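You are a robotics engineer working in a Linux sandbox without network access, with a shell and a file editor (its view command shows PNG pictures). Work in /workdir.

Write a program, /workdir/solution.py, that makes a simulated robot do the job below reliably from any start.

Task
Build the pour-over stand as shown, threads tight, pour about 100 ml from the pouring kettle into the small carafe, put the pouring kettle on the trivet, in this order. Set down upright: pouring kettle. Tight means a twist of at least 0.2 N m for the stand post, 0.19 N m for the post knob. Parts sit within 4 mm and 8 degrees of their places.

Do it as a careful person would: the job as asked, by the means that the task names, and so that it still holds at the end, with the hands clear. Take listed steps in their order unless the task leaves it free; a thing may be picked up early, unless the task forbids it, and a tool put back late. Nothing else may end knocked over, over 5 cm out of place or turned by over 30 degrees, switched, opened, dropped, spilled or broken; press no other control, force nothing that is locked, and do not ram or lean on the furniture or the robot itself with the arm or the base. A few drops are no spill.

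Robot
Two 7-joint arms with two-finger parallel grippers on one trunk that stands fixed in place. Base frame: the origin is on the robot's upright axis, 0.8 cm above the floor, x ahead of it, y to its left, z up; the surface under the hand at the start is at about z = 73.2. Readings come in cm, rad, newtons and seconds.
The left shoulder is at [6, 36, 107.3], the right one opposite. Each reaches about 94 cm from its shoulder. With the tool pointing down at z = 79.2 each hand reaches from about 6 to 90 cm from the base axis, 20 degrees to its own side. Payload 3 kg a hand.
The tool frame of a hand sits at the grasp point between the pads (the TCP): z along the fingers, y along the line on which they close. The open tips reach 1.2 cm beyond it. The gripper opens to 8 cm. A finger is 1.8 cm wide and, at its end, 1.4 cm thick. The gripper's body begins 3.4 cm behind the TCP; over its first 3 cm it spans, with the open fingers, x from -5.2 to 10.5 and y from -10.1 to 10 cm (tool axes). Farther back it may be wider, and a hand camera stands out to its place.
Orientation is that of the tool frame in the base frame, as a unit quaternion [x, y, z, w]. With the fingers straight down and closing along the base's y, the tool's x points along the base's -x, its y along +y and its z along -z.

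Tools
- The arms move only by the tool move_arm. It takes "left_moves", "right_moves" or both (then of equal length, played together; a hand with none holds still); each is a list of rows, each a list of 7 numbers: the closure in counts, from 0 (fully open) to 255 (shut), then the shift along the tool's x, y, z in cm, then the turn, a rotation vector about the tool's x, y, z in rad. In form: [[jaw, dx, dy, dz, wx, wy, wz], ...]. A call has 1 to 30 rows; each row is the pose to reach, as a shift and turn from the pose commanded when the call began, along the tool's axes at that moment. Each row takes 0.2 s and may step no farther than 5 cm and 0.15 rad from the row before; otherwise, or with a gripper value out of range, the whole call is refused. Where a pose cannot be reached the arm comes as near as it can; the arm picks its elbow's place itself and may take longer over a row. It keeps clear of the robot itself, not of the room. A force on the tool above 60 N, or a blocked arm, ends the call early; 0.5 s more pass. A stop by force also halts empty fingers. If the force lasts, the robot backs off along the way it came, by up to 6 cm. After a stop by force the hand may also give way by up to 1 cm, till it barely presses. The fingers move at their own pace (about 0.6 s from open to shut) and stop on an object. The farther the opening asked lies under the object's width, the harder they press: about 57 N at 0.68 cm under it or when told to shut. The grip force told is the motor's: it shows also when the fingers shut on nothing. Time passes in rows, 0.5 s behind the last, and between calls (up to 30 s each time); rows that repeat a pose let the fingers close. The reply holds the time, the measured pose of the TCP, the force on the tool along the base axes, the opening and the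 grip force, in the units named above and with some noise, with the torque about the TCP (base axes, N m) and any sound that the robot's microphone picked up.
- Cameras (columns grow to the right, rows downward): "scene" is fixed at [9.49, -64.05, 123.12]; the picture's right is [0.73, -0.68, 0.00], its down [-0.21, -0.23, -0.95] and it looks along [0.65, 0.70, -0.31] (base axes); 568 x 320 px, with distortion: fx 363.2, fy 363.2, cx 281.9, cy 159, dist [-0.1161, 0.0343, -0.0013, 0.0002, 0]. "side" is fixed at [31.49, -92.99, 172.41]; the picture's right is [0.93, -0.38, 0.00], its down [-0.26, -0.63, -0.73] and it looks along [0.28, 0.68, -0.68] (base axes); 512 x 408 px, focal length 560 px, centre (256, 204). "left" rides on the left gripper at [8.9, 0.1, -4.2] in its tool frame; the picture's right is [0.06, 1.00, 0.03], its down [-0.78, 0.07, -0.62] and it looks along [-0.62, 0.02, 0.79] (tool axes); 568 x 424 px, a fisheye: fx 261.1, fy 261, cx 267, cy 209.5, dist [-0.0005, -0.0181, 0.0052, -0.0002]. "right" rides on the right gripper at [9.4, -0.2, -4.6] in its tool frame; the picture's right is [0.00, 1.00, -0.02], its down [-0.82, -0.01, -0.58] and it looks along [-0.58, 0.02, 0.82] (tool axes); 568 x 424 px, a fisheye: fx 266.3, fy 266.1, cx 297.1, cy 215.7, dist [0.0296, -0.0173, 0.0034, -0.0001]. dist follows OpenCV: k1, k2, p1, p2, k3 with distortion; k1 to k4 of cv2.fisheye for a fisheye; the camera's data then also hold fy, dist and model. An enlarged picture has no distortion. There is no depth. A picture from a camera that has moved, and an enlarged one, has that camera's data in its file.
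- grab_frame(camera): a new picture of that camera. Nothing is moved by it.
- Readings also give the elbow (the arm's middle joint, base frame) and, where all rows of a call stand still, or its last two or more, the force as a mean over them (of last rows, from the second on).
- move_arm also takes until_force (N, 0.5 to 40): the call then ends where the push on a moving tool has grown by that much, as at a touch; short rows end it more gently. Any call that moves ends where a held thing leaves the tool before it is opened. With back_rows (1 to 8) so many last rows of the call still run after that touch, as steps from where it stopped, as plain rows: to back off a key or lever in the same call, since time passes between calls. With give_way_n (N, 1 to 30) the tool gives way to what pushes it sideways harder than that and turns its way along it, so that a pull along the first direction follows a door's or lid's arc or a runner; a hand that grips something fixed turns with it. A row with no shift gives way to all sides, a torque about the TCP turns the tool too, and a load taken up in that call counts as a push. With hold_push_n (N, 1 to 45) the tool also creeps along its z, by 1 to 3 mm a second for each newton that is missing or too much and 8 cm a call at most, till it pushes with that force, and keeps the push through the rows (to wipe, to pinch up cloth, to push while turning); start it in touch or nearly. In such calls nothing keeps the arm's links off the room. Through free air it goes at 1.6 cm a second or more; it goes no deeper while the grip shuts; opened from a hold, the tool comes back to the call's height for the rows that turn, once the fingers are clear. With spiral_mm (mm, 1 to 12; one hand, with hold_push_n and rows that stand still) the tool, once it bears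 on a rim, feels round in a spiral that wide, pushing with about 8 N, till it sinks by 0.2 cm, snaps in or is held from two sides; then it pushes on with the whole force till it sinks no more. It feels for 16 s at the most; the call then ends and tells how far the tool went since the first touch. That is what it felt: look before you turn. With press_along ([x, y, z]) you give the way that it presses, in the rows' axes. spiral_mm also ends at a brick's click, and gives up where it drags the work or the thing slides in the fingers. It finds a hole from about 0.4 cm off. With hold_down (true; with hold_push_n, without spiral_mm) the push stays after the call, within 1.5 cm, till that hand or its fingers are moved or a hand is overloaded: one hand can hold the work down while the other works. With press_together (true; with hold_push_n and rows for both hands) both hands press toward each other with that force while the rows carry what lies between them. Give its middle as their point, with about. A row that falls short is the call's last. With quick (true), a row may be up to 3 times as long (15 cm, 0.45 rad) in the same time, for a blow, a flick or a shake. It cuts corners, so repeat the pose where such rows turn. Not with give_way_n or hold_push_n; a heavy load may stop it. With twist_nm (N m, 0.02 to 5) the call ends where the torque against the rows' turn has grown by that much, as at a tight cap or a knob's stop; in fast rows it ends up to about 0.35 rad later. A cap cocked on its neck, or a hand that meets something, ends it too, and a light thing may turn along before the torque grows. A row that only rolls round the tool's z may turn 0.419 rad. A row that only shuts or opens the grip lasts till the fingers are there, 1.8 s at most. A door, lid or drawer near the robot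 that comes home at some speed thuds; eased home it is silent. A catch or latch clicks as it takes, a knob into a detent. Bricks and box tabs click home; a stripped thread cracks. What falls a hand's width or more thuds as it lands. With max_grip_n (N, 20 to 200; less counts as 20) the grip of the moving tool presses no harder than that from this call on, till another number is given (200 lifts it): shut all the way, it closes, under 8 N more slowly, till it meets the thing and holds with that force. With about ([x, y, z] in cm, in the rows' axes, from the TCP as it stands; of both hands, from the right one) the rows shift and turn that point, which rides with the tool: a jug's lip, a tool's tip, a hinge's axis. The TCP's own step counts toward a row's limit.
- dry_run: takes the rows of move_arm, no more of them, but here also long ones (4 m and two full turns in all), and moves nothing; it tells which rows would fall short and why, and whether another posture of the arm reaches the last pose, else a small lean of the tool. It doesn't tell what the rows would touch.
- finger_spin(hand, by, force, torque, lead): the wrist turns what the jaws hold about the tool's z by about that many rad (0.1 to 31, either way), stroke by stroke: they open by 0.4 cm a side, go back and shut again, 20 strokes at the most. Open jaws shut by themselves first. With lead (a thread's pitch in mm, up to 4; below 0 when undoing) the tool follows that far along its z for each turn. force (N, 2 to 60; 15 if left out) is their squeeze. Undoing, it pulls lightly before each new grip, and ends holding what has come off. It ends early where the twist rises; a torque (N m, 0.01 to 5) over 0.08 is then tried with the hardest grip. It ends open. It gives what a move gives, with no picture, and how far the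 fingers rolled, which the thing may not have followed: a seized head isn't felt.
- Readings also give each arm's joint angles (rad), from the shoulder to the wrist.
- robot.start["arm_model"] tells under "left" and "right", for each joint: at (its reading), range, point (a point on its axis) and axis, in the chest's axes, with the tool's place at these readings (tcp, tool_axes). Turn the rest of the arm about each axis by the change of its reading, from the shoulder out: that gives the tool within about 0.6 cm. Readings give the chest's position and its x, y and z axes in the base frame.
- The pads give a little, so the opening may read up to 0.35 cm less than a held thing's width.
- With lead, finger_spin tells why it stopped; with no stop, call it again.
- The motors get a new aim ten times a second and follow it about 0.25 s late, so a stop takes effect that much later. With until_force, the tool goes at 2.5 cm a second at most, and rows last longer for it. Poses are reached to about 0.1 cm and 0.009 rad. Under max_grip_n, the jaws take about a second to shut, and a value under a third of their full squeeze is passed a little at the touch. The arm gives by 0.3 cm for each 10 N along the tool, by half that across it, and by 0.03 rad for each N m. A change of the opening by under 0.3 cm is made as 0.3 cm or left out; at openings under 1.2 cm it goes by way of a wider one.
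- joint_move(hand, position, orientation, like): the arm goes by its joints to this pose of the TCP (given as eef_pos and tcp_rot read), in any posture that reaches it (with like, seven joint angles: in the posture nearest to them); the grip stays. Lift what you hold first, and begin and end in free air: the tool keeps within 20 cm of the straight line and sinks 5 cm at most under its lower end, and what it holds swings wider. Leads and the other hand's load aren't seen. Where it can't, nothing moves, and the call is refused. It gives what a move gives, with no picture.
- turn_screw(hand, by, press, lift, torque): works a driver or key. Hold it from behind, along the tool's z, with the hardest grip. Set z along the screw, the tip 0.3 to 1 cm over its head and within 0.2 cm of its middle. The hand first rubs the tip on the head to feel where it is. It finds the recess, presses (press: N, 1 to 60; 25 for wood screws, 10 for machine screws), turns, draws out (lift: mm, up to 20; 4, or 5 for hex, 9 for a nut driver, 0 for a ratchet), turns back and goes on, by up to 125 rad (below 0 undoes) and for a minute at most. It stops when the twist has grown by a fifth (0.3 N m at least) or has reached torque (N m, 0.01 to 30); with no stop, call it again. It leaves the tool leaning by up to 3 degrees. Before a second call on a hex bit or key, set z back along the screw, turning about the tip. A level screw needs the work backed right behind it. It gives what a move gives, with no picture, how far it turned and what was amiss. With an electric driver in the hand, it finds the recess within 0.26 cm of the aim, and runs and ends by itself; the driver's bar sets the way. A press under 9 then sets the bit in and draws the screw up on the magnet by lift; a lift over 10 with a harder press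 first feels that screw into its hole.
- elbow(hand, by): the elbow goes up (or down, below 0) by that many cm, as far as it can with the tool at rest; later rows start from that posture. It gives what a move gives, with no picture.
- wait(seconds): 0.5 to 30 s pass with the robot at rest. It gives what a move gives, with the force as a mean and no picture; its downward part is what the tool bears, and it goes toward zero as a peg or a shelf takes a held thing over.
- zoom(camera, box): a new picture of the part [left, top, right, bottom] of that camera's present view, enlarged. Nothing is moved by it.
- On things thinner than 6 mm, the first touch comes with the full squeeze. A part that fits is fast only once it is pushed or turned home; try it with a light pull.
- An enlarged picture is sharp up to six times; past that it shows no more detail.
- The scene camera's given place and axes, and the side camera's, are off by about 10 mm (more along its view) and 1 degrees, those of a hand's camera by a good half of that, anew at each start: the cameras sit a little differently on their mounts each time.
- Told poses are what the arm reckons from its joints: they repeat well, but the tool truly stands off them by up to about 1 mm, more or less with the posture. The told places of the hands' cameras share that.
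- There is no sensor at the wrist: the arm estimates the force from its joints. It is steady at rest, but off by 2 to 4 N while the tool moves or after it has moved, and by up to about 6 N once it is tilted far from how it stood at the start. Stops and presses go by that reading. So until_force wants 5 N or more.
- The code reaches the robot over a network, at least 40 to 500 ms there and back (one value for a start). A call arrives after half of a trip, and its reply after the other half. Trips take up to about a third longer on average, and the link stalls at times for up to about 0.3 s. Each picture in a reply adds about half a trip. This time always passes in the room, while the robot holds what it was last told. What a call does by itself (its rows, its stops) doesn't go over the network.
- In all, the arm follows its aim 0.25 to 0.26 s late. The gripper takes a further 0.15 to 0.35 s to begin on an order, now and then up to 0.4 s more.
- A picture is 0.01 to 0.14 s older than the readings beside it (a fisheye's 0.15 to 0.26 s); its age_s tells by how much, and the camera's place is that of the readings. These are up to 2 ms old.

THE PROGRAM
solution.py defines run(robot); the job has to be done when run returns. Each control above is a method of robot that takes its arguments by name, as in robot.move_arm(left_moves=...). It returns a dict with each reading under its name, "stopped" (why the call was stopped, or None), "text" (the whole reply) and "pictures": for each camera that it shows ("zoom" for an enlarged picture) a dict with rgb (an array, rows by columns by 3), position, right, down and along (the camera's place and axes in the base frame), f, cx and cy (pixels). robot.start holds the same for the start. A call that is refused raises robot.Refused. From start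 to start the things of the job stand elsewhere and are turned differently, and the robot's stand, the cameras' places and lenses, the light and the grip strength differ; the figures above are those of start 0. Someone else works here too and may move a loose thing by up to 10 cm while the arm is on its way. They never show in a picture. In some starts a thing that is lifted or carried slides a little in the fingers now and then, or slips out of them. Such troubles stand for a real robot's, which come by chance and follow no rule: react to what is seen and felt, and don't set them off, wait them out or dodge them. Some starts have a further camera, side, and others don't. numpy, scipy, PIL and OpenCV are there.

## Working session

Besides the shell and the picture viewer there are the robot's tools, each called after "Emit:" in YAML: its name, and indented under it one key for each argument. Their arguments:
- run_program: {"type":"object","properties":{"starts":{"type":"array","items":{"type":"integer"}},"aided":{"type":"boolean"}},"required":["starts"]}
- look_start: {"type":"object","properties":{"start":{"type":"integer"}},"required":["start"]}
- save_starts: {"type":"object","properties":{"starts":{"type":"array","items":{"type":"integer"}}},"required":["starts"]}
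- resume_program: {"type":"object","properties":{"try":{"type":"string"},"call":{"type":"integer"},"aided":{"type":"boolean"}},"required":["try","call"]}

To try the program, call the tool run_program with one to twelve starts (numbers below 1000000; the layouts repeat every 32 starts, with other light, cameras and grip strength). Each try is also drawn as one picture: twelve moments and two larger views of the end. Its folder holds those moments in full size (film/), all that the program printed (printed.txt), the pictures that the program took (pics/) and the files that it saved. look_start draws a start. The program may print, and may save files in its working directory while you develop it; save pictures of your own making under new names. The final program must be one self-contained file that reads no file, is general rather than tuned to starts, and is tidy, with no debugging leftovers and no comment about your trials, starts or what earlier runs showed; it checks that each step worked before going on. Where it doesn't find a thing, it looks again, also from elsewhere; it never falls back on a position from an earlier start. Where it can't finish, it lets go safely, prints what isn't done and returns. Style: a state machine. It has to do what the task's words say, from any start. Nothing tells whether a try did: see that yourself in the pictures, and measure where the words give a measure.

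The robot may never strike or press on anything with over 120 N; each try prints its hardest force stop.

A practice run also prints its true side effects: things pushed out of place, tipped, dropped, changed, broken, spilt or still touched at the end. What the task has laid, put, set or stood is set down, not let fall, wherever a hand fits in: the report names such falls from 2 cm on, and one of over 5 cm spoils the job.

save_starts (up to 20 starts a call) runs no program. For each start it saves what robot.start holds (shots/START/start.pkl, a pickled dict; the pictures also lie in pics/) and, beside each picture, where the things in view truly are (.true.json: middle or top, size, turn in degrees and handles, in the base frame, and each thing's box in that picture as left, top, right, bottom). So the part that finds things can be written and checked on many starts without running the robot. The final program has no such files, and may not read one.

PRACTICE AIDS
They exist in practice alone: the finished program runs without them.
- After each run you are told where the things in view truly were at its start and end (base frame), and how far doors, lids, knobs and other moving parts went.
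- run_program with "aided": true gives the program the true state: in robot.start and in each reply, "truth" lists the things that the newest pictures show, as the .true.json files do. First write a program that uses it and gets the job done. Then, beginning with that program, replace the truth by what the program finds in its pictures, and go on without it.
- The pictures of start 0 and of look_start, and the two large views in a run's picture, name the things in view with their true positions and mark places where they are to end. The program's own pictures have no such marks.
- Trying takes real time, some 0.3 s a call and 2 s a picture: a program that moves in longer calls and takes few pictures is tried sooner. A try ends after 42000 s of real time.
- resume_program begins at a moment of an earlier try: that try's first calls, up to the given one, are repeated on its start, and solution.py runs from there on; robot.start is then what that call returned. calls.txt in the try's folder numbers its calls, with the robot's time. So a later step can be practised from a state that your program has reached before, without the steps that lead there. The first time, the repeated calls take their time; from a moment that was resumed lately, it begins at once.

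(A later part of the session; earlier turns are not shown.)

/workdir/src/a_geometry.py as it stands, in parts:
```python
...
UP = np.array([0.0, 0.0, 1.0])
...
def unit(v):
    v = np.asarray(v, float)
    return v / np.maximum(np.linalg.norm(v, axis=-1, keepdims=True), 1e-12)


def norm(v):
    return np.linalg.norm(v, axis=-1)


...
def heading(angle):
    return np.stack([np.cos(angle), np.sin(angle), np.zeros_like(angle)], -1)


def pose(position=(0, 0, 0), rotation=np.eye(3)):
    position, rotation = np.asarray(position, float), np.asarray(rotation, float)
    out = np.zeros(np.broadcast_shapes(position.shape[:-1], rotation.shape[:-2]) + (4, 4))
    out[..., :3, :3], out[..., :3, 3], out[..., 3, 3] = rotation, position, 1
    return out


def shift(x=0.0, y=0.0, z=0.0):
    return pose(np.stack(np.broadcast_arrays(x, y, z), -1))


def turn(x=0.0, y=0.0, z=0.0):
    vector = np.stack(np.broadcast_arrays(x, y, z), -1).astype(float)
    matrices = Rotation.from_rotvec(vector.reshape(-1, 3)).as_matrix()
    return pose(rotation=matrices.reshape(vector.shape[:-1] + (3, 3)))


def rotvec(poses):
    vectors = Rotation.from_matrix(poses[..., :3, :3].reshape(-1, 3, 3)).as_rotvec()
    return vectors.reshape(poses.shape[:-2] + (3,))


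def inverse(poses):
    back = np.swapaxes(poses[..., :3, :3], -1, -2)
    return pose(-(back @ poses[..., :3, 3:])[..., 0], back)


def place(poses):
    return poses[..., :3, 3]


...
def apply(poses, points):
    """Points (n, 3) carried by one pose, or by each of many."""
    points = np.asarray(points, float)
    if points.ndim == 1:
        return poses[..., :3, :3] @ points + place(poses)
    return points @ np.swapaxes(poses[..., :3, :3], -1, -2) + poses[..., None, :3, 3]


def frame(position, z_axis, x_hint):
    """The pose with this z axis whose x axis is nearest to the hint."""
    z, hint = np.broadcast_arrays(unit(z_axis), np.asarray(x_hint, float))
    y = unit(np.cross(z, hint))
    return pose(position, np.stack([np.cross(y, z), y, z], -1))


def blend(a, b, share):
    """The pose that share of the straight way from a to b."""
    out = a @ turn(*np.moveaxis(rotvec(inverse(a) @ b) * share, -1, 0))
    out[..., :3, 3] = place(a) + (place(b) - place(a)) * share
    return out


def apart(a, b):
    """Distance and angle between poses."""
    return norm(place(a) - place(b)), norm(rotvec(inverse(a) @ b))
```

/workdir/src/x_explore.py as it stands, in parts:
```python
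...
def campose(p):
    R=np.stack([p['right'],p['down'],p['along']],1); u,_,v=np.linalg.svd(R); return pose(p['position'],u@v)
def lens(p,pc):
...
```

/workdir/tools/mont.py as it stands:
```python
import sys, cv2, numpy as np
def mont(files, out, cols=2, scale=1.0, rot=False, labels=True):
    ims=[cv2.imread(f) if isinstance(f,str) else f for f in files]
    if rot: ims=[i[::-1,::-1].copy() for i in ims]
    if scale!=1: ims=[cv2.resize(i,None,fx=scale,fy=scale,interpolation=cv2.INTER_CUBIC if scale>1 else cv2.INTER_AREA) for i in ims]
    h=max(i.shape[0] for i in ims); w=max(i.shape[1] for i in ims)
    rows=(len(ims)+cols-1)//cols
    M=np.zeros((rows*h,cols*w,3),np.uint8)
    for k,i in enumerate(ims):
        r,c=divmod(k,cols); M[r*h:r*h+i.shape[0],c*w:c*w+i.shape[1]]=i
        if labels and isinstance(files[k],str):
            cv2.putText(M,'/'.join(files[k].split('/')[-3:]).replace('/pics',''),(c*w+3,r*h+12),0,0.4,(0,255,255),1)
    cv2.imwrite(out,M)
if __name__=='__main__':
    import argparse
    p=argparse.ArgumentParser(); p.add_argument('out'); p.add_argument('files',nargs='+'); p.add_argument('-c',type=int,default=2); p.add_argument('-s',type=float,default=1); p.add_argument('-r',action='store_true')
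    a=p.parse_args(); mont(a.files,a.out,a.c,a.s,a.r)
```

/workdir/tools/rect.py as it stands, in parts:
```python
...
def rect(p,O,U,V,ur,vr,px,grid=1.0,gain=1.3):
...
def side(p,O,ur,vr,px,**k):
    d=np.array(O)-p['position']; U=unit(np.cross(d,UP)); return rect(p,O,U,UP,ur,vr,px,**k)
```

View /workdir/tmp/a.png

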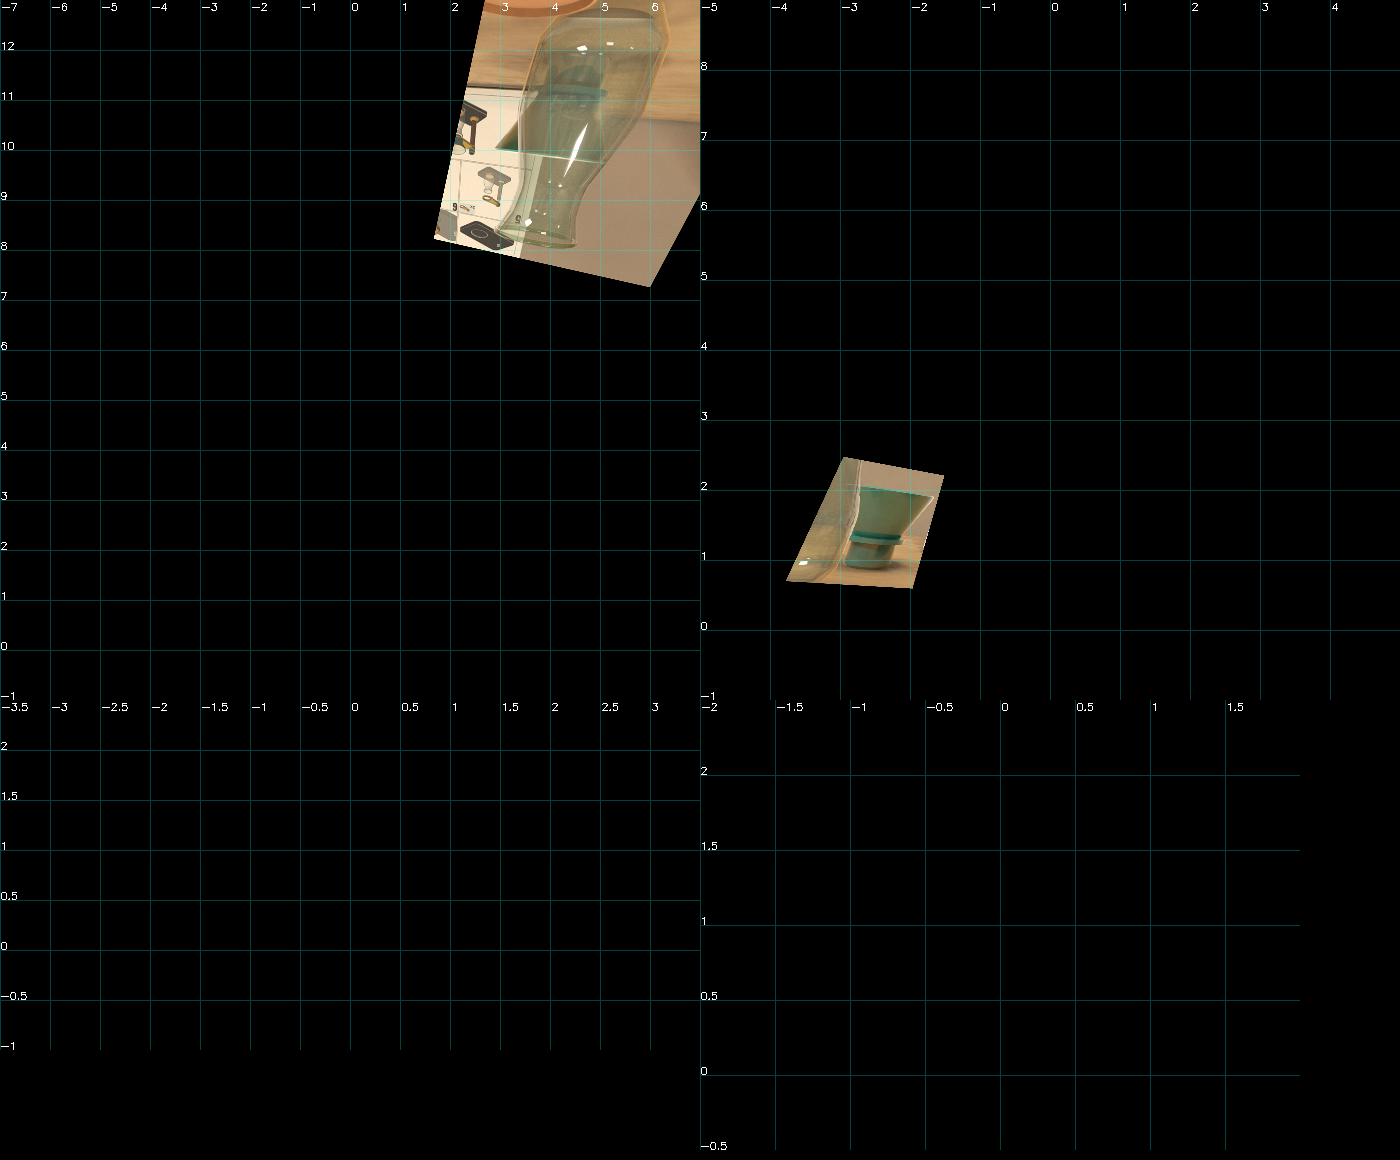

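```bash
cd /workdir
cat > src/b_shapes.py <<'EOF'
from a_geometry import *


# ---------------------------------------------------------------- shapes

def lathe(profile, at=np.eye(4), sides=48):
    """Rings of a solid of revolution; the (radius, height) profile runs outward, up and inward."""
    around = heading(np.arange(sides) * 2 * np.pi / sides)
    return np.array([apply(at, around * max(r, 1e-3) + UP * z) for r, z in profile])


def plate(discs, profile, sides=64):
    """Rings round the hull of discs (x, y, radius), one for each (inset, height); inset None is a cap."""
    discs = np.array(discs, float)
    around = heading((np.arange(sides) + 0.5) * 2 * np.pi / sides)
    outer = discs[np.argmax(around[:, :2] @ discs[:, :2].T + discs[:, 2], 1)]
    outline = outer * [1, 1, 0] + around * outer[:, 2:]
    cap = outline.mean(0) + 1e-3 * (outline - outline.mean(0))
    return np.array([(cap if inset is None else outline - around * inset) + UP * z for inset, z in profile])


def block(low, high, radius=0.02, sides=16):
    discs = [(x, y, radius) for x in (low[0] + radius, high[0] - radius) for y in (low[1] + radius, high[1] - radius)]
    return plate(discs, [(None, low[2]), (0, low[2]), (0, high[2]), (None, high[2])], sides)


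def tube(line, sides=20):
    """Rings along a line of (x, z, radius) in the xz plane."""
    line = np.array(line, float)
    middles = np.stack([line[:, 0], 0 * line[:, 0], line[:, 1]], -1)
    ways = np.gradient(middles, axis=0)
    return np.array([lathe([(r, 0)], frame(m, w, [0, 1, 0]), sides)[0] for m, w, r in zip(middles, ways, line[:, 2])])


def spread(count):
    """For items cut into these numbers of pieces: each piece's item and the share at its middle."""
    item = np.repeat(np.arange(len(count)), count)
    return item, (np.arange(len(item)) - np.repeat(np.cumsum(count) - count, count) + 0.5) / count[item]


def thin_out(points, spacing):
    return np.unique(np.round(points / spacing).astype(int), axis=0, return_index=True)[1]


class Shape:
    """A rigid thing made of (rings, tone) skins: its edges, its surface and the distance to it."""

    def __init__(self, *skins, fine=0.2):
        self.fine, self.grid = fine, None
        edges, faces = zip(*(self._skin(rings, tone) for rings, tone in skins))
        self.edge, self.tangent, self.side_a, self.side_b, self.length = (np.concatenate(v) for v in zip(*edges))
        self.surface, self.normal, self.tone = (np.concatenate(v) for v in zip(*faces))
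        self.sharp = np.sum(self.side_a * self.side_b, -1) < 0.77
        self.low, self.high = self.surface.min(0), self.surface.max(0)
        self.middle = (self.low + self.high) / 2
        self.radius = norm(self.surface - self.middle).max()
        self.hull = self.surface[thin_out(self.surface, 1.0)]

    def _skin(self, rings, tone):
        ahead = np.roll(rings, -1, 1)
        facing = unit(np.cross(ahead[1:] - rings[:-1], rings[1:] - ahead[:-1]))
        rims = np.concatenate([-facing[:1], facing, -facing[-1:]])
        pairs = ((rings, rings[:-1]), (ahead, rings[1:]), (rims[:-1], np.roll(facing, 1, 1)), (rims[1:], facing))
        start, end, side_a, side_b = (np.concatenate([v.reshape(-1, 3) for v in pair]) for pair in pairs)
        length = norm(end - start)
        count = np.ceil((length - 0.02) / (1.5 * self.fine)).astype(int)
        i, share = spread(count)
        edges = (start[i] + (end - start)[i] * share[:, None], unit(end - start)[i], side_a[i], side_b[i],
                 length[i] / count[i])
        a, b, c, d = (v.reshape(-1, 3) for v in (rings[:-1], ahead[:-1], rings[1:], ahead[1:]))
        i, share = spread(np.ceil(norm(c - a) / (0.7 * self.fine)).astype(int))
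        start, end = a[i] + (c - a)[i] * share[:, None], b[i] + (d - b)[i] * share[:, None]
        j, share = spread(np.ceil(norm(end - start) / (0.7 * self.fine)).astype(int))
        return edges, (start[j] + (end - start)[j] * share[:, None], facing.reshape(-1, 3)[i[j]], np.full(len(j), tone))

    def distance(self, points):
        """Distance from the surface, for points in the shape's frame."""
        pad = np.full(3, 12 * self.fine)
        if self.grid is None:
            free = np.ones(np.ceil((self.high - self.low + 2 * pad) / self.fine).astype(int) + 2, bool)
            free[tuple(np.round((self.surface - self.low + pad) / self.fine).astype(int).T)] = False
            self.grid = (ndimage.distance_transform_edt(free) * self.fine).astype(np.float32)
        near = np.clip(points, self.low - pad, self.high + pad)
        cell = ((near - self.low + pad) / self.fine + 0.5).astype(int)
        inner = self.grid[cell[..., 0], cell[..., 1], cell[..., 2]]
        return np.maximum(inner, norm(points - np.clip(points, self.low, self.high)))

    def hides(self, points, eye):
        """Which points the shape hides from the eye (all in the shape's frame)."""
        way = unit(eye - points)
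        along = np.sum((self.middle - points) * way, -1)
        half = np.sqrt(np.maximum(self.radius ** 2 - norm(points + way * along[:, None] - self.middle) ** 2, 0))
        gone, end = np.maximum(along - half, 0), np.minimum(along + half, norm(eye - points))
        hidden = np.zeros(len(points), bool)
        live = np.flatnonzero(gone < end)
        while len(live):
            gap = self.distance(points[live] + way[live] * gone[live, None])
            hidden[live] = gap < 0.5 * self.fine
            gone[live] += np.maximum(gap - self.fine, 0.4 * self.fine)
            live = live[~hidden[live] & (gone[live] < end[live])]
        return hidden

    def contour(self, eye):
        """The edges in sight from the eye: points, tangents, outward normals and weights."""
        sight = eye - self.edge
        front_a, front_b = np.sum(self.side_a * sight, -1) > 0, np.sum(self.side_b * sight, -1) > 0
        i = np.flatnonzero((front_a != front_b) | (self.sharp & front_a))
        outward = unit(self.side_a[i] + self.side_b[i])
        seen = ~self.hides(self.edge[i] + (1.6 * outward + 2 * unit(sight[i])) * self.fine, eye)
        weight = self.length[i] * np.where(front_a[i] != front_b[i], 1.0, 0.4)
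        return self.edge[i][seen], self.tangent[i][seen], outward[seen], weight[seen]
EOF
cat > tmp/t1.py <<'EOF'
import sys; sys.path.insert(0,'/workdir/src'); sys.path.insert(0,'/workdir/tools')
from x_explore import *
from b_shapes import *
from scipy.optimize import least_squares
from mont import mont
pics=pickle.load(open('runs/004_start0/data.pkl','rb'))[0]+pickle.load(open('runs/005_start0/data.pkl','rb'))[0]
def delta(x): return shift(*x[:3])@turn(*x[3:6])
# sub-pixel outline of the dark base, then support-function fit of dims + hand-eye
def outline(p,c):
    g=cv2.GaussianBlur(p['rgb'].astype(np.float32),(0,0),0.8); s=g[...,0]-g[...,2]
    uv=lens(p,apply(inverse(campose(p)),np.array(c)))
    m=((g[...,0]-g[...,2])/(g[...,0]+10)<0.38)|(g[...,0]<70); lab,n=ndimage.label(ndimage.binary_opening(ndimage.binary_fill_holes(m),iterations=3))
    m=lab==lab[int(uv[1]),int(uv[0])]
    cs=max(cv2.findContours(m.astype(np.uint8),cv2.RETR_EXTERNAL,cv2.CHAIN_APPROX_NONE)[0],key=len)[:,0].astype(float)
    cs=ndimage.gaussian_filter1d(cs,4,axis=0,mode='wrap'); t=unit(np.roll(cs,-1,0)-np.roll(cs,1,0)); n=t[:,::-1]*[1,-1]
    if np.sum(n*(cs-cs.mean(0)))<0: n=-n
    cs,n=cs[::6],n[::6]; o=np.arange(-5,5.01,.1); q=cs[:,None]+n[:,None]*o[None,:,None]
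    pr=ndimage.map_coordinates(g[...,0],[q[...,1],q[...,0]],order=3); k=np.argmax(np.gradient(pr,axis=1),1)
    q=q[np.arange(len(k)),k]; ok=(q>6).all(1)&(q<561).all(1); return q[ok],n[ok]
use=[p for p in pics[:62] if p['tag']=='base'][:14]
O=[outline(p,[74.6,-2.6,75]) for p in use]
def res(x,parts=False):
    T=shift(*x[12:15])@turn(z=x[15]); r,hh,ch=x[16:19]; a,b=9.25+x[19],6+x[20]
    ring=plate([(sx*(a-r),sy*(b-r),r) for sx in(-1,1) for sy in(-1,1)],[(0,ch),(0,hh)],128).reshape(-1,3)
    out=[]
    for p,(q,n) in zip(use,O):
        C=campose(p)@delta(x[:6] if p['cam']=='left' else x[6:12])
        uv=lens(p,apply(inverse(C)@T,ring))+x[21]
        h=uv[cv2.convexHull(uv.astype(np.float32),returnPoints=False)[:,0]]; e=unit(np.roll(h,-1,0)-h); nn=e[:,::-1]*[1,-1]
        out.append((q@nn.T-np.sum(h*nn,1)).max(1))
    return out if parts else np.concatenate(out+[x[19:21]*1000,[x[21]*100,(x[18]-0.1)*1000]])
x=np.r_[np.zeros(12),74.6,-2.6,73.2,np.radians(-42),1.8,1.9,0.1,0,0,0]
for fs in(5,0.7): x=least_squares(res,x,loss='cauchy',f_scale=fs).x
np.set_printoptions(precision=3,suppress=True,linewidth=160)
print(x[:3],np.degrees(x[3:6]),x[6:9],np.degrees(x[9:12]),x[12:15],np.degrees(x[15]),x[16:])
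print([round(np.median(abs(r)),2) for r in res(x,True)], use[0]['f'])
pickle.dump({'left':x[:6],'right':x[6:12]},open('data/cal0.pkl','wb'))
EOF
python3 tmp/t1.py
cat > tmp/t2.py <<'EOF'
import sys; sys.path.insert(0,'/workdir/tools')
from rect import *; from mont import mont
p2=pickle.load(open('runs/005_start0/data.pkl','rb'))[0]
g=lambda t,i=0:[p for p in p2 if p['tag']==t][i]
z=73.2
mont([side(g('carafe'),[70,16.1,z],(-7,7),(-1,13),50),side(g('dripper'),[81.8,12.9,z],(-5,5),(-1,9),70),side(g('cork'),[62.5,13.9,z],(-3.5,3.5),(-1,2.5),100,grid=.5),side(g('knob'),[58.8,20.1,z],(-2,2),(-.5,2.5),150,grid=.5)],'tmp/a.png',2)
im=cv2.imread('tmp/a.png'); cv2.imwrite('tmp/a.png',im[:1160])
EOF
python3 tmp/t2.py
```

```text
[0.076 0.306 0.04 ] [0.143 0.752 0.65 ] [ 0.151 -0.134  0.076] [-0.43  -0.35   0.504] [74.577 -2.568 73.442] -42.381571567273454 [ 1.826  1.391  0.1   -0.    -0.021 -0.   ]
[np.float64(0.3), np.float64(0.21), np.float64(0.25), np.float64(1.39), np.float64(0.36), np.float64(0.28), np.float64(0.42), np.float64(0.44), np.float64(0.38), np.float64(0.2), np.float64(0.16), np.float64(0.25), np.float64(1.02), np.float64(0.37)] 1012.2
```

View /workdir/tmp/a.png

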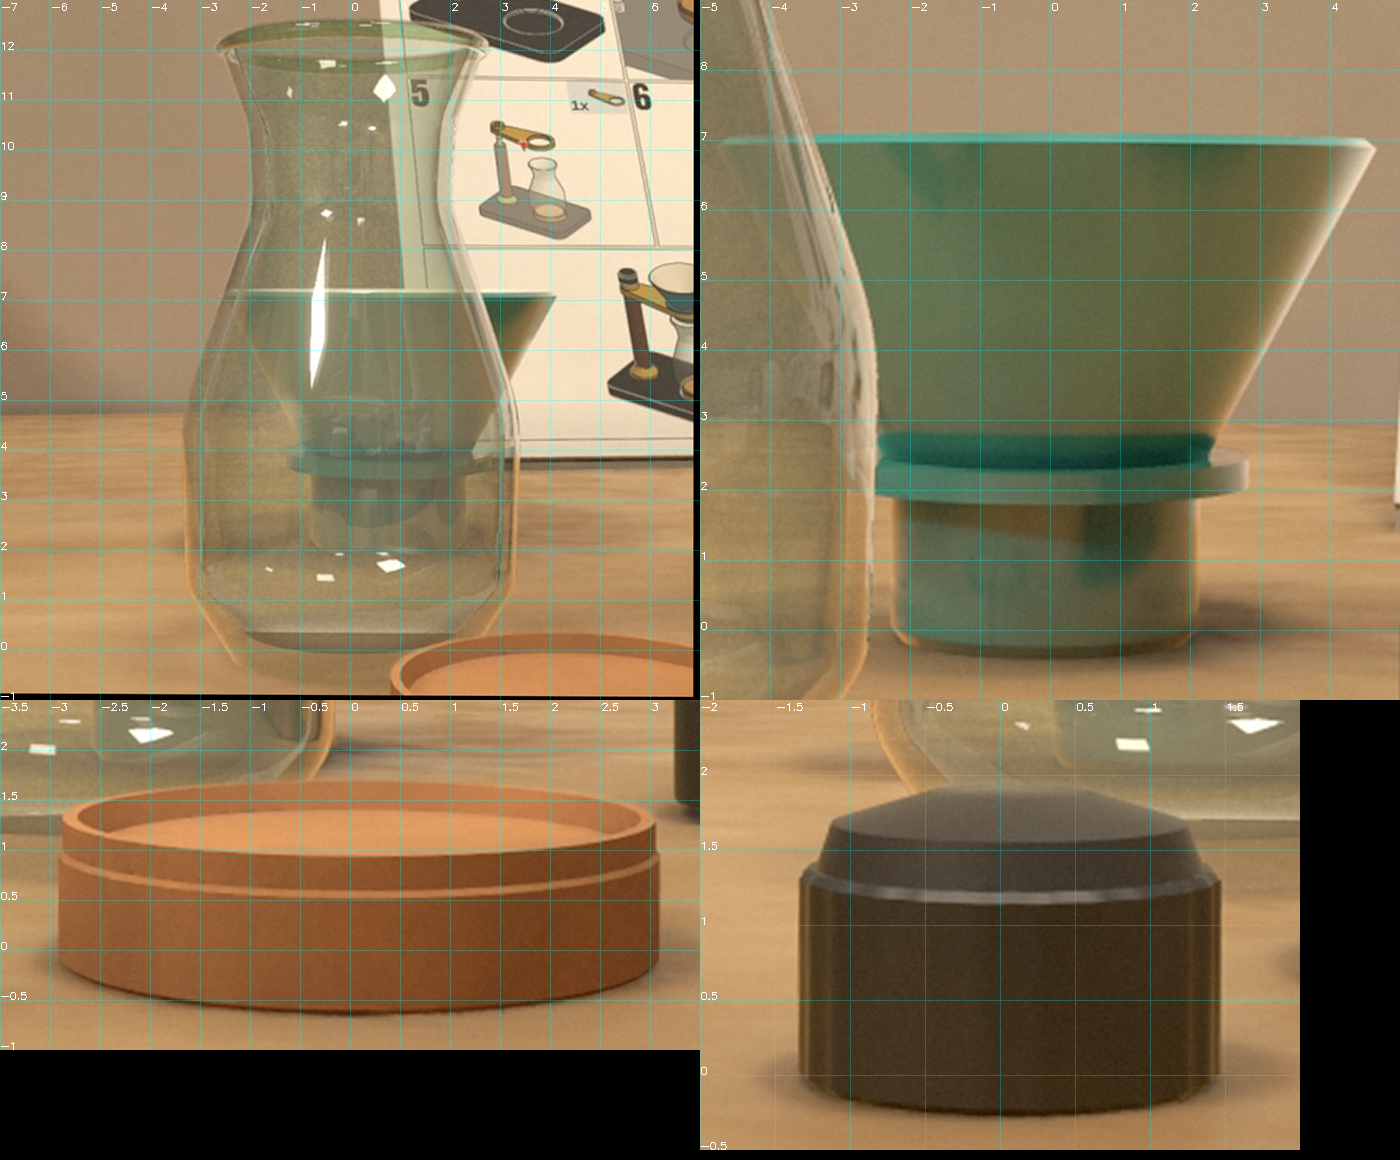

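```bash
cd /workdir
cat > tmp/t2.py <<'EOF'
import sys; sys.path.insert(0,'/workdir/tools')
from rect import *; from mont import mont
p1=pickle.load(open('runs/004_start0/data.pkl','rb'))[0]
p2=pickle.load(open('runs/005_start0/data.pkl','rb'))[0]
g=lambda t,i=0:[p for p in p2 if p['tag']==t][i]
f=lambda t,i=0:[p for p in p1 if p['tag']==t][i]
z=73.2; H=lambda d:heading(np.radians(float(d)))
a=rect(f('arm'),[59.6,-2.7,z+1.0],H(116),H(206),(-7.5,7.5),(-3.5,3.5),56,gain=0.8)
b=rect(g('arm'),[59.6,-2.7,z],H(116),UP,(-7.5,7.5),(-1,3),56)
c=rect(f('base',1),[74.58,-2.57,z+1.8],H(-42.4),H(47.6),(-10,10),(-4,6.5),42,gain=2)
d=rect(f('post'),[62.6,27.8,74.6],H(-170)-UP*0.06,H(-80),(-10,10),(-2.5,2.5),42)
e=rect(g('kettle',1),[76.2,-31.9,z],H(10),UP,(-11,11),(-1,11.5),42)
k=rect(g('kettlein',0),[76.2,-31.9,z+10.1],H(10),H(100),(-6,5),(-5,5),42,gain=2)
s=side(g('stud'),np.array([74.58,-2.57,z])+H(-42.4)*-6.0,(-2,2),(0,3.6),115,grid=.5,gain=2)
L=np.vstack([a,b,c,d]); R=np.zeros((L.shape[0],930,3),np.uint8); R[:e.shape[0],:e.shape[1]]=e; R[530:530+k.shape[0],:k.shape[1]]=k; R[530:530+s.shape[0],465:465+s.shape[1]]=s
cv2.imwrite('tmp/a.png',np.hstack([L,R]))
out=[]
for i,U in((0,0),(2,1)):
    p=g('hand',i); st=p['state']; T=pose(st['left_eef_pos'],Rotation.from_quat(st['left_tcp_rot']).as_matrix())
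    out.append(rect(p,place(T),T[:3,U],-T[:3,2],(-14,14),(-3,33),24,grid=2))
mont(out,'tmp/b.png')
EOF
python3 tmp/t2.py
```

```text
(no output)
```

View /workdir/tmp/a.png

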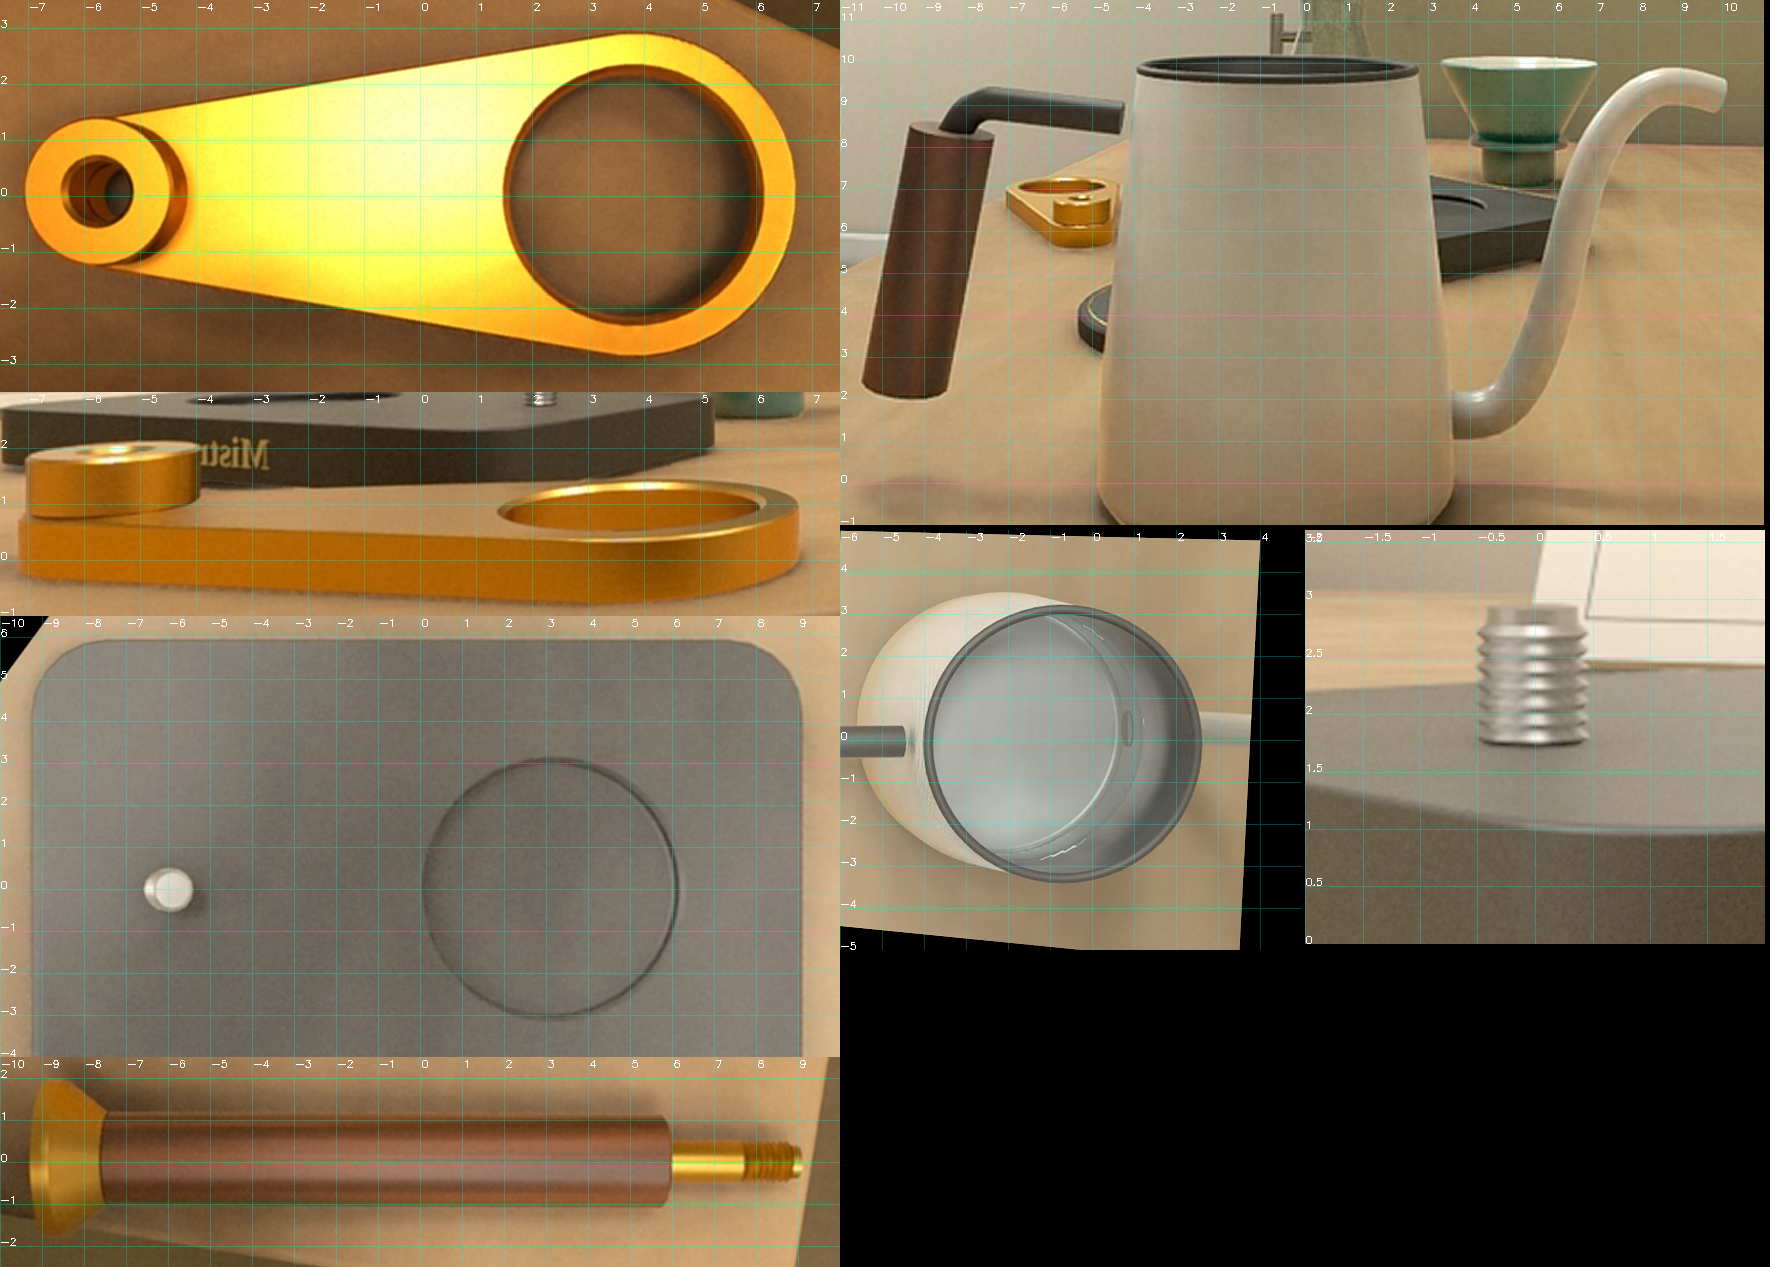

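View /workdir/tmp/b.png

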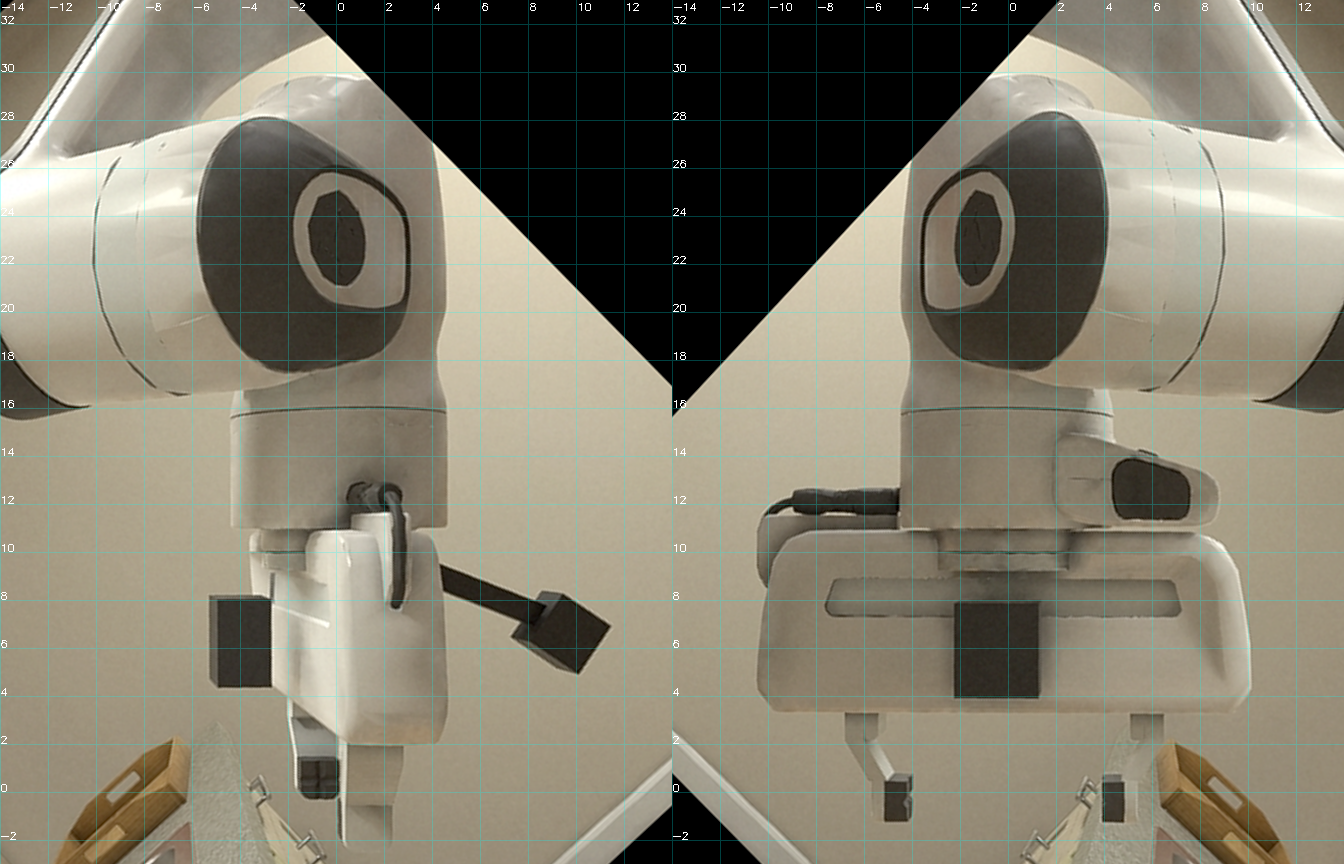

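```bash
cd /workdir
cat > src/c_things.py <<'EOF'
from b_shapes import *


# ---------------------------------------------------------------- the things of the job, each with its foot at z = 0

PLAIN, BLACK, WHITE, WOOD, WARM, GREEN, GLASS = range(7)

BASE_TOP, RECESS_FLOOR, STUD_TOP, STUD_X, RECESS_X = 1.8, 1.3, 3.0, -6.25, 3.05
SPAN = RECESS_X - STUD_X
PAD_FLOOR, POST_SHOULDER, POST_TOP, ARM_TOP, HUB_TOP, FLANGE, TRIVET_TOP = 1.0, 14.8, 17.9, 1.0, 2.0, 2.0, 0.8
CARAFE_INSIDE = [(1.7, 9.0), (2.4, 7.0), (3.0, 4.6), (2.95, 1.4), (2.15, 0.35), (0, 0.35)]
KETTLE_INSIDE = [(3.1, 10.0), (4.0, 0.9), (3.9, 0.3), (0, 0.3)]
HANDLE = frame([-8.8, 0, 2.25], [1.15, 0, 6.15], [1, 0, 0])
SPOUT = [(4.0, 1.6, 0.55), (4.9, 1.65, 0.55), (5.6, 2.1, 0.55), (6.2, 3.1, 0.53), (6.75, 4.8, 0.5), (7.15, 6.5, 0.48),
         (7.6, 7.9, 0.46), (8.3, 8.95, 0.44), (9.1, 9.42, 0.43), (9.8, 9.45, 0.42), (10.7, 9.15, 0.4)]


def build_shapes():
    corners = [(x, y, 1.8) for x in (-7.45, 7.45) for y in (-4.2, 4.2)]
    base = plate(corners, [(None, 0), (0, 0), (0, BASE_TOP - 0.06)])
    recess = plate([(RECESS_X, 0, 3.08)], [(0, BASE_TOP), (0, RECESS_FLOOR), (None, RECESS_FLOOR)])
    ring = plate([(SPAN, 0, 2.3)], [(0, 0), (0, ARM_TOP)])
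    blade = plate([(0, 0, 1.3), (SPAN, 0, 2.95)], [(0, 0), (0, ARM_TOP - 0.04)])
    return {
        "base": Shape((np.concatenate([base, recess]), BLACK),
                      (lathe([(0.47, BASE_TOP), (0.45, STUD_TOP), (0, STUD_TOP)], shift(STUD_X), 16), PLAIN)),
        "trivet": Shape((lathe([(0, 0), (5, 0), (5, 0.7), (0, TRIVET_TOP)], sides=64), BLACK)),
        "cork pad": Shape((lathe([(0, 0), (3, 0), (3, 1), (2.95, 1.4), (2.8, 1.4), (2.6, PAD_FLOOR), (0, PAD_FLOOR)]), WARM),
                          fine=0.1),
        "carafe": Shape((lathe([(0, 0), (2.45, 0), (3.25, 1.3), (3.35, 2.5), (3.35, 4.6), (3.1, 5.8), (2.6, 7.4), (2.02, 9),
                                (2.02, 10.3), (2.2, 11), (2.65, 12.1), (2.3, 12.2), (1.7, 10.3)] + CARAFE_INSIDE), GLASS)),
        "post": Shape((lathe([(0, 0), (1.9, 0), (1.9, 0.3), (1.2, 1.3)], sides=32), WARM),
                      (lathe([(1.1, 1.3), (1.1, POST_SHOULDER), (0.5, POST_SHOULDER)], sides=32), WOOD),
                      (lathe([(0.5, POST_SHOULDER), (0.48, POST_TOP), (0, POST_TOP)], sides=24), PLAIN), fine=0.15),
        "brass arm": Shape((np.concatenate([ring[:1], blade, ring[::-1]]), WARM),
                           (lathe([(1.3, ARM_TOP), (1.3, HUB_TOP), (0.62, HUB_TOP), (0.56, 0)], sides=32), WARM), fine=0.15),
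        "knob": Shape((lathe([(0, 0), (1.39, 0), (1.39, 1.35), (1.18, 1.72), (0.6, 1.86), (0, 1.9)], sides=32), BLACK), fine=0.1),
        "dripper": Shape((lathe([(0, 0), (2.2, 0), (2.2, FLANGE), (2.9, FLANGE), (2.9, 2.5), (2.35, 2.5), (2.45, 2.85),
                                 (4.68, 6.92), (4.5, 7.05)], sides=64), GREEN),
                         (lathe([(4.5, 7.05), (2.1, 2.9), (0.7, 0.6)], sides=64), WHITE)),
        "kettle": Shape((lathe([(0, 0), (4.1, 0), (4.22, 0.9), (3.3, 9.8)], sides=64), WHITE),
                        (lathe([(3.3, 9.8), (3.35, 10.1)] + KETTLE_INSIDE, sides=64), PLAIN),
                        (lathe([(0, 0), (1.02, 0), (1.02, 6.25), (0, 6.25)], HANDLE, 24), WOOD),
                        (tube([(-7.6, 8.4, 0.38), (-7.2, 8.85, 0.38), (-6.7, 9.05, 0.38), (-3.6, 8.7, 0.38)]), BLACK),
                        (tube(SPOUT), WHITE)),
    }
EOF
cat > src/e_kinematics.py <<'EOF'
from a_geometry import *


# ---------------------------------------------------------------- kinematics

class Chain:
    """One arm's joints, from the robot's arm model. Works on many postures at once."""

    def __init__(self, start, side):
        model = start["arm_model"][side]
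        chest = pose(start["chest position"], np.transpose(start["chest axes"]))
        self.home = np.array(model["at"])
        self.low, self.high = np.transpose(model["range"])
        self.points = apply(chest, model["point"])
        self.axes = unit(model["axis"]) @ chest[:3, :3].T
        self.tool = chest @ frame(model["tcp"], model["tool_axes"][2], model["tool_axes"][0])
        self.cross = np.array([np.cross(np.eye(3), axis) for axis in self.axes])

    def forward(self, q):
        """The tool's pose, and a point on each joint's axis with that axis."""
        rotation, offset = np.tile(np.eye(3), (len(q), 1, 1)), np.zeros((len(q), 3))
        points, axes = np.empty((2, len(q), 7, 3))
        for j, cross in enumerate(self.cross):
            angle = (q[:, j] - self.home[j])[:, None, None]
            points[:, j], axes[:, j] = rotation @ self.points[j] + offset, rotation @ self.axes[j]
            rotation = rotation @ (np.eye(3) + np.sin(angle) * cross + (1 - np.cos(angle)) * (cross @ cross))
            offset = points[:, j] - rotation @ self.points[j]
        return pose(offset, rotation) @ self.tool, points, axes
EOF
cat > tmp/t3.py <<'EOF'
import sys; sys.path.insert(0,'/workdir/src')
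from e_kinematics import *; import pickle
np.set_printoptions(precision=2,suppress=True,linewidth=170)
st=pickle.load(open('shots/0/start.pkl','rb')); ch={h:Chain(st,h) for h in('left','right')}
def jac(c,q):
    T,p,a=c.forward(q[None]); return T[0],np.concatenate([np.cross(a[0],place(T[0])-p[0])/100,a[0]],1).T
def P(r,h): return pose(r[h+'_eef_pos'],Rotation.from_quat(r[h+'_tcp_rot']).as_matrix())
def track(c,q,A,B,n=40):
    for i in range(n):
        G=blend(A,B,(i+1)/n)
        for _ in range(2):
            T,J=jac(c,q); e=np.r_[(place(G)-place(T))/100,rotvec(G@inverse(T))]
            q=q+J.T@np.linalg.solve(J@J.T+1e-5*np.eye(6),e)
    return q
if __name__=='__main__':
  for run in sys.argv[1:]:
    log=[st]+pickle.load(open(f'runs/{run}/data.pkl','rb'))[1]
    for a,b in zip(log,log[1:]):
        for h in ch:
            if apart(P(a,h),P(b,h))[0]>2 and not any('out of' in k for k in b):
                q0,q1=np.array(a[h+'_joint angles']),np.array(b[h+'_joint angles'])
                q=track(ch[h],q0,P(a,h),P(b,h)); print(h[0],'%.1f'%(b['time_s']-a['time_s']),q1,q-q1,'fk %.2f'%apart(ch[h].forward(q1[None])[0][0],P(b,h))[0])
EOF
python3 tmp/t3.py 004_start0 005_start0
```

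```text
l 2.2 [ 0.33  0.61  0.22  1.18 -0.11  1.6   0.12] [-0.  0. -0.  0. -0. -0.  0.] fk 0.07
l 2.6 [ 0.57  0.83  0.18  0.94 -0.65  1.67 -0.65] [-0.   -0.    0.01  0.   -0.   -0.    0.  ] fk 0.09
l 2.6 [ 0.41  0.43  0.22  1.76 -1.06  0.87 -1.18] [-0.01 -0.    0.01  0.   -0.    0.    0.  ] fk 0.10
l 3.8 [ 0.46  0.25  0.19  1.85 -0.33  1.11  0.29] [-0.  0.  0. -0. -0.  0.  0.] fk 0.11
l 3.0 [0.2  0.73 0.16 1.1  0.39 1.47 0.82] [-0. -0.  0.  0. -0. -0.  0.] fk 0.06
l 2.5 [ 0.15  0.64  0.22  1.25  0.07  1.48 -0.17] [ 0.  0.  0.  0. -0. -0.  0.] fk 0.05
l 1.7 [0.23 0.93 0.13 1.03 0.07 1.79 0.27] [ 0.08  0.62  0.05 -1.13 -0.07  0.51  0.03] fk 0.02
l 1.9 [0.16 0.7  0.11 1.42 0.05 1.64 0.18] [-0.  0. -0.  0.  0.  0.  0.] fk 0.06
l 1.5 [0.08 0.7  0.07 1.19 0.01 1.88 0.08] [-0.  0.  0. -0. -0.  0.  0.] fk 0.07
l 3.2 [ 0.01  0.04  0.19  1.62 -0.01  1.48  0.19] [ 0.18  1.27 -0.21 -2.31  0.04  1.03  0.  ] fk 0.10
r 2.2 [ 0.39  0.69  0.21  1.04 -0.12  1.6   0.23] [ 0.  0. -0. -0.  0.  0. -0.] fk 0.03
r 2.7 [ 0.15  0.7   0.3   1.18  0.04  1.43 -0.03] [-0.05  0.01  0.08 -0.   -0.06 -0.    0.03] fk 0.08
r 2.5 [-0.02  0.04  0.13  1.7  -0.    1.4   0.12] [-0.01 -0.    0.01 -0.    0.    0.   -0.  ] fk 0.06
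l 1.8 [-0.04 -0.54  0.52  2.75 -0.44  0.25  0.85] [-0.   -0.    0.   -0.    0.01 -0.   -0.01] fk 0.07
l 3.9 [-0.99 -1.35  1.95  2.61  2.67  0.59 -1.28] [-0.55  0.3   0.08  0.17 -2.91 -1.56  2.38] fk 0.06
l 1.1 [-1.04 -1.29  2.04  2.5   2.58  0.5  -1.22] [ 0.01 -0.01 -0.    0.   -0.    0.01  0.01] fk 0.10
l 1.1 [-1.08 -1.35  2.04  2.6   2.65  0.66 -1.3 ] [-0.    0.01  0.   -0.    0.   -0.   -0.01] fk 0.03
l 1.5 [-1.36 -0.99  2.32  2.09  2.27 -0.26 -0.89] [ 0.   -0.   -0.01 -0.01  0.05  0.   -0.05] fk 0.11
r 1.7 [ 0.08  0.52 -0.02  1.5  -0.04  1.29 -0.1 ] [-0.05 -0.    0.06  0.   -0.03  0.    0.02] fk 0.05
r 1.4 [ 0.06  0.25 -0.02  2.02 -0.02  0.79 -0.11] [ 0. -0. -0.  0.  0. -0. -0.] fk 0.05
r 3.1 [-0.26  0.64  0.19  1.33 -0.02  1.19 -1.85] [ 0. -0. -0. -0.  0.  0. -0.] fk 0.01
r 2.2 [-0.17  0.62  0.05  1.33  0.07  1.19 -1.89] [ 0.03  0.95 -0.07 -1.73  0.05  0.78  0.05] fk 0.14
r 3.0 [-0.34 -0.39  0.02  2.11  0.92  1.72 -1.87] [-0. -0.  0. -0. -0.  0. -0.] fk 0.08
```

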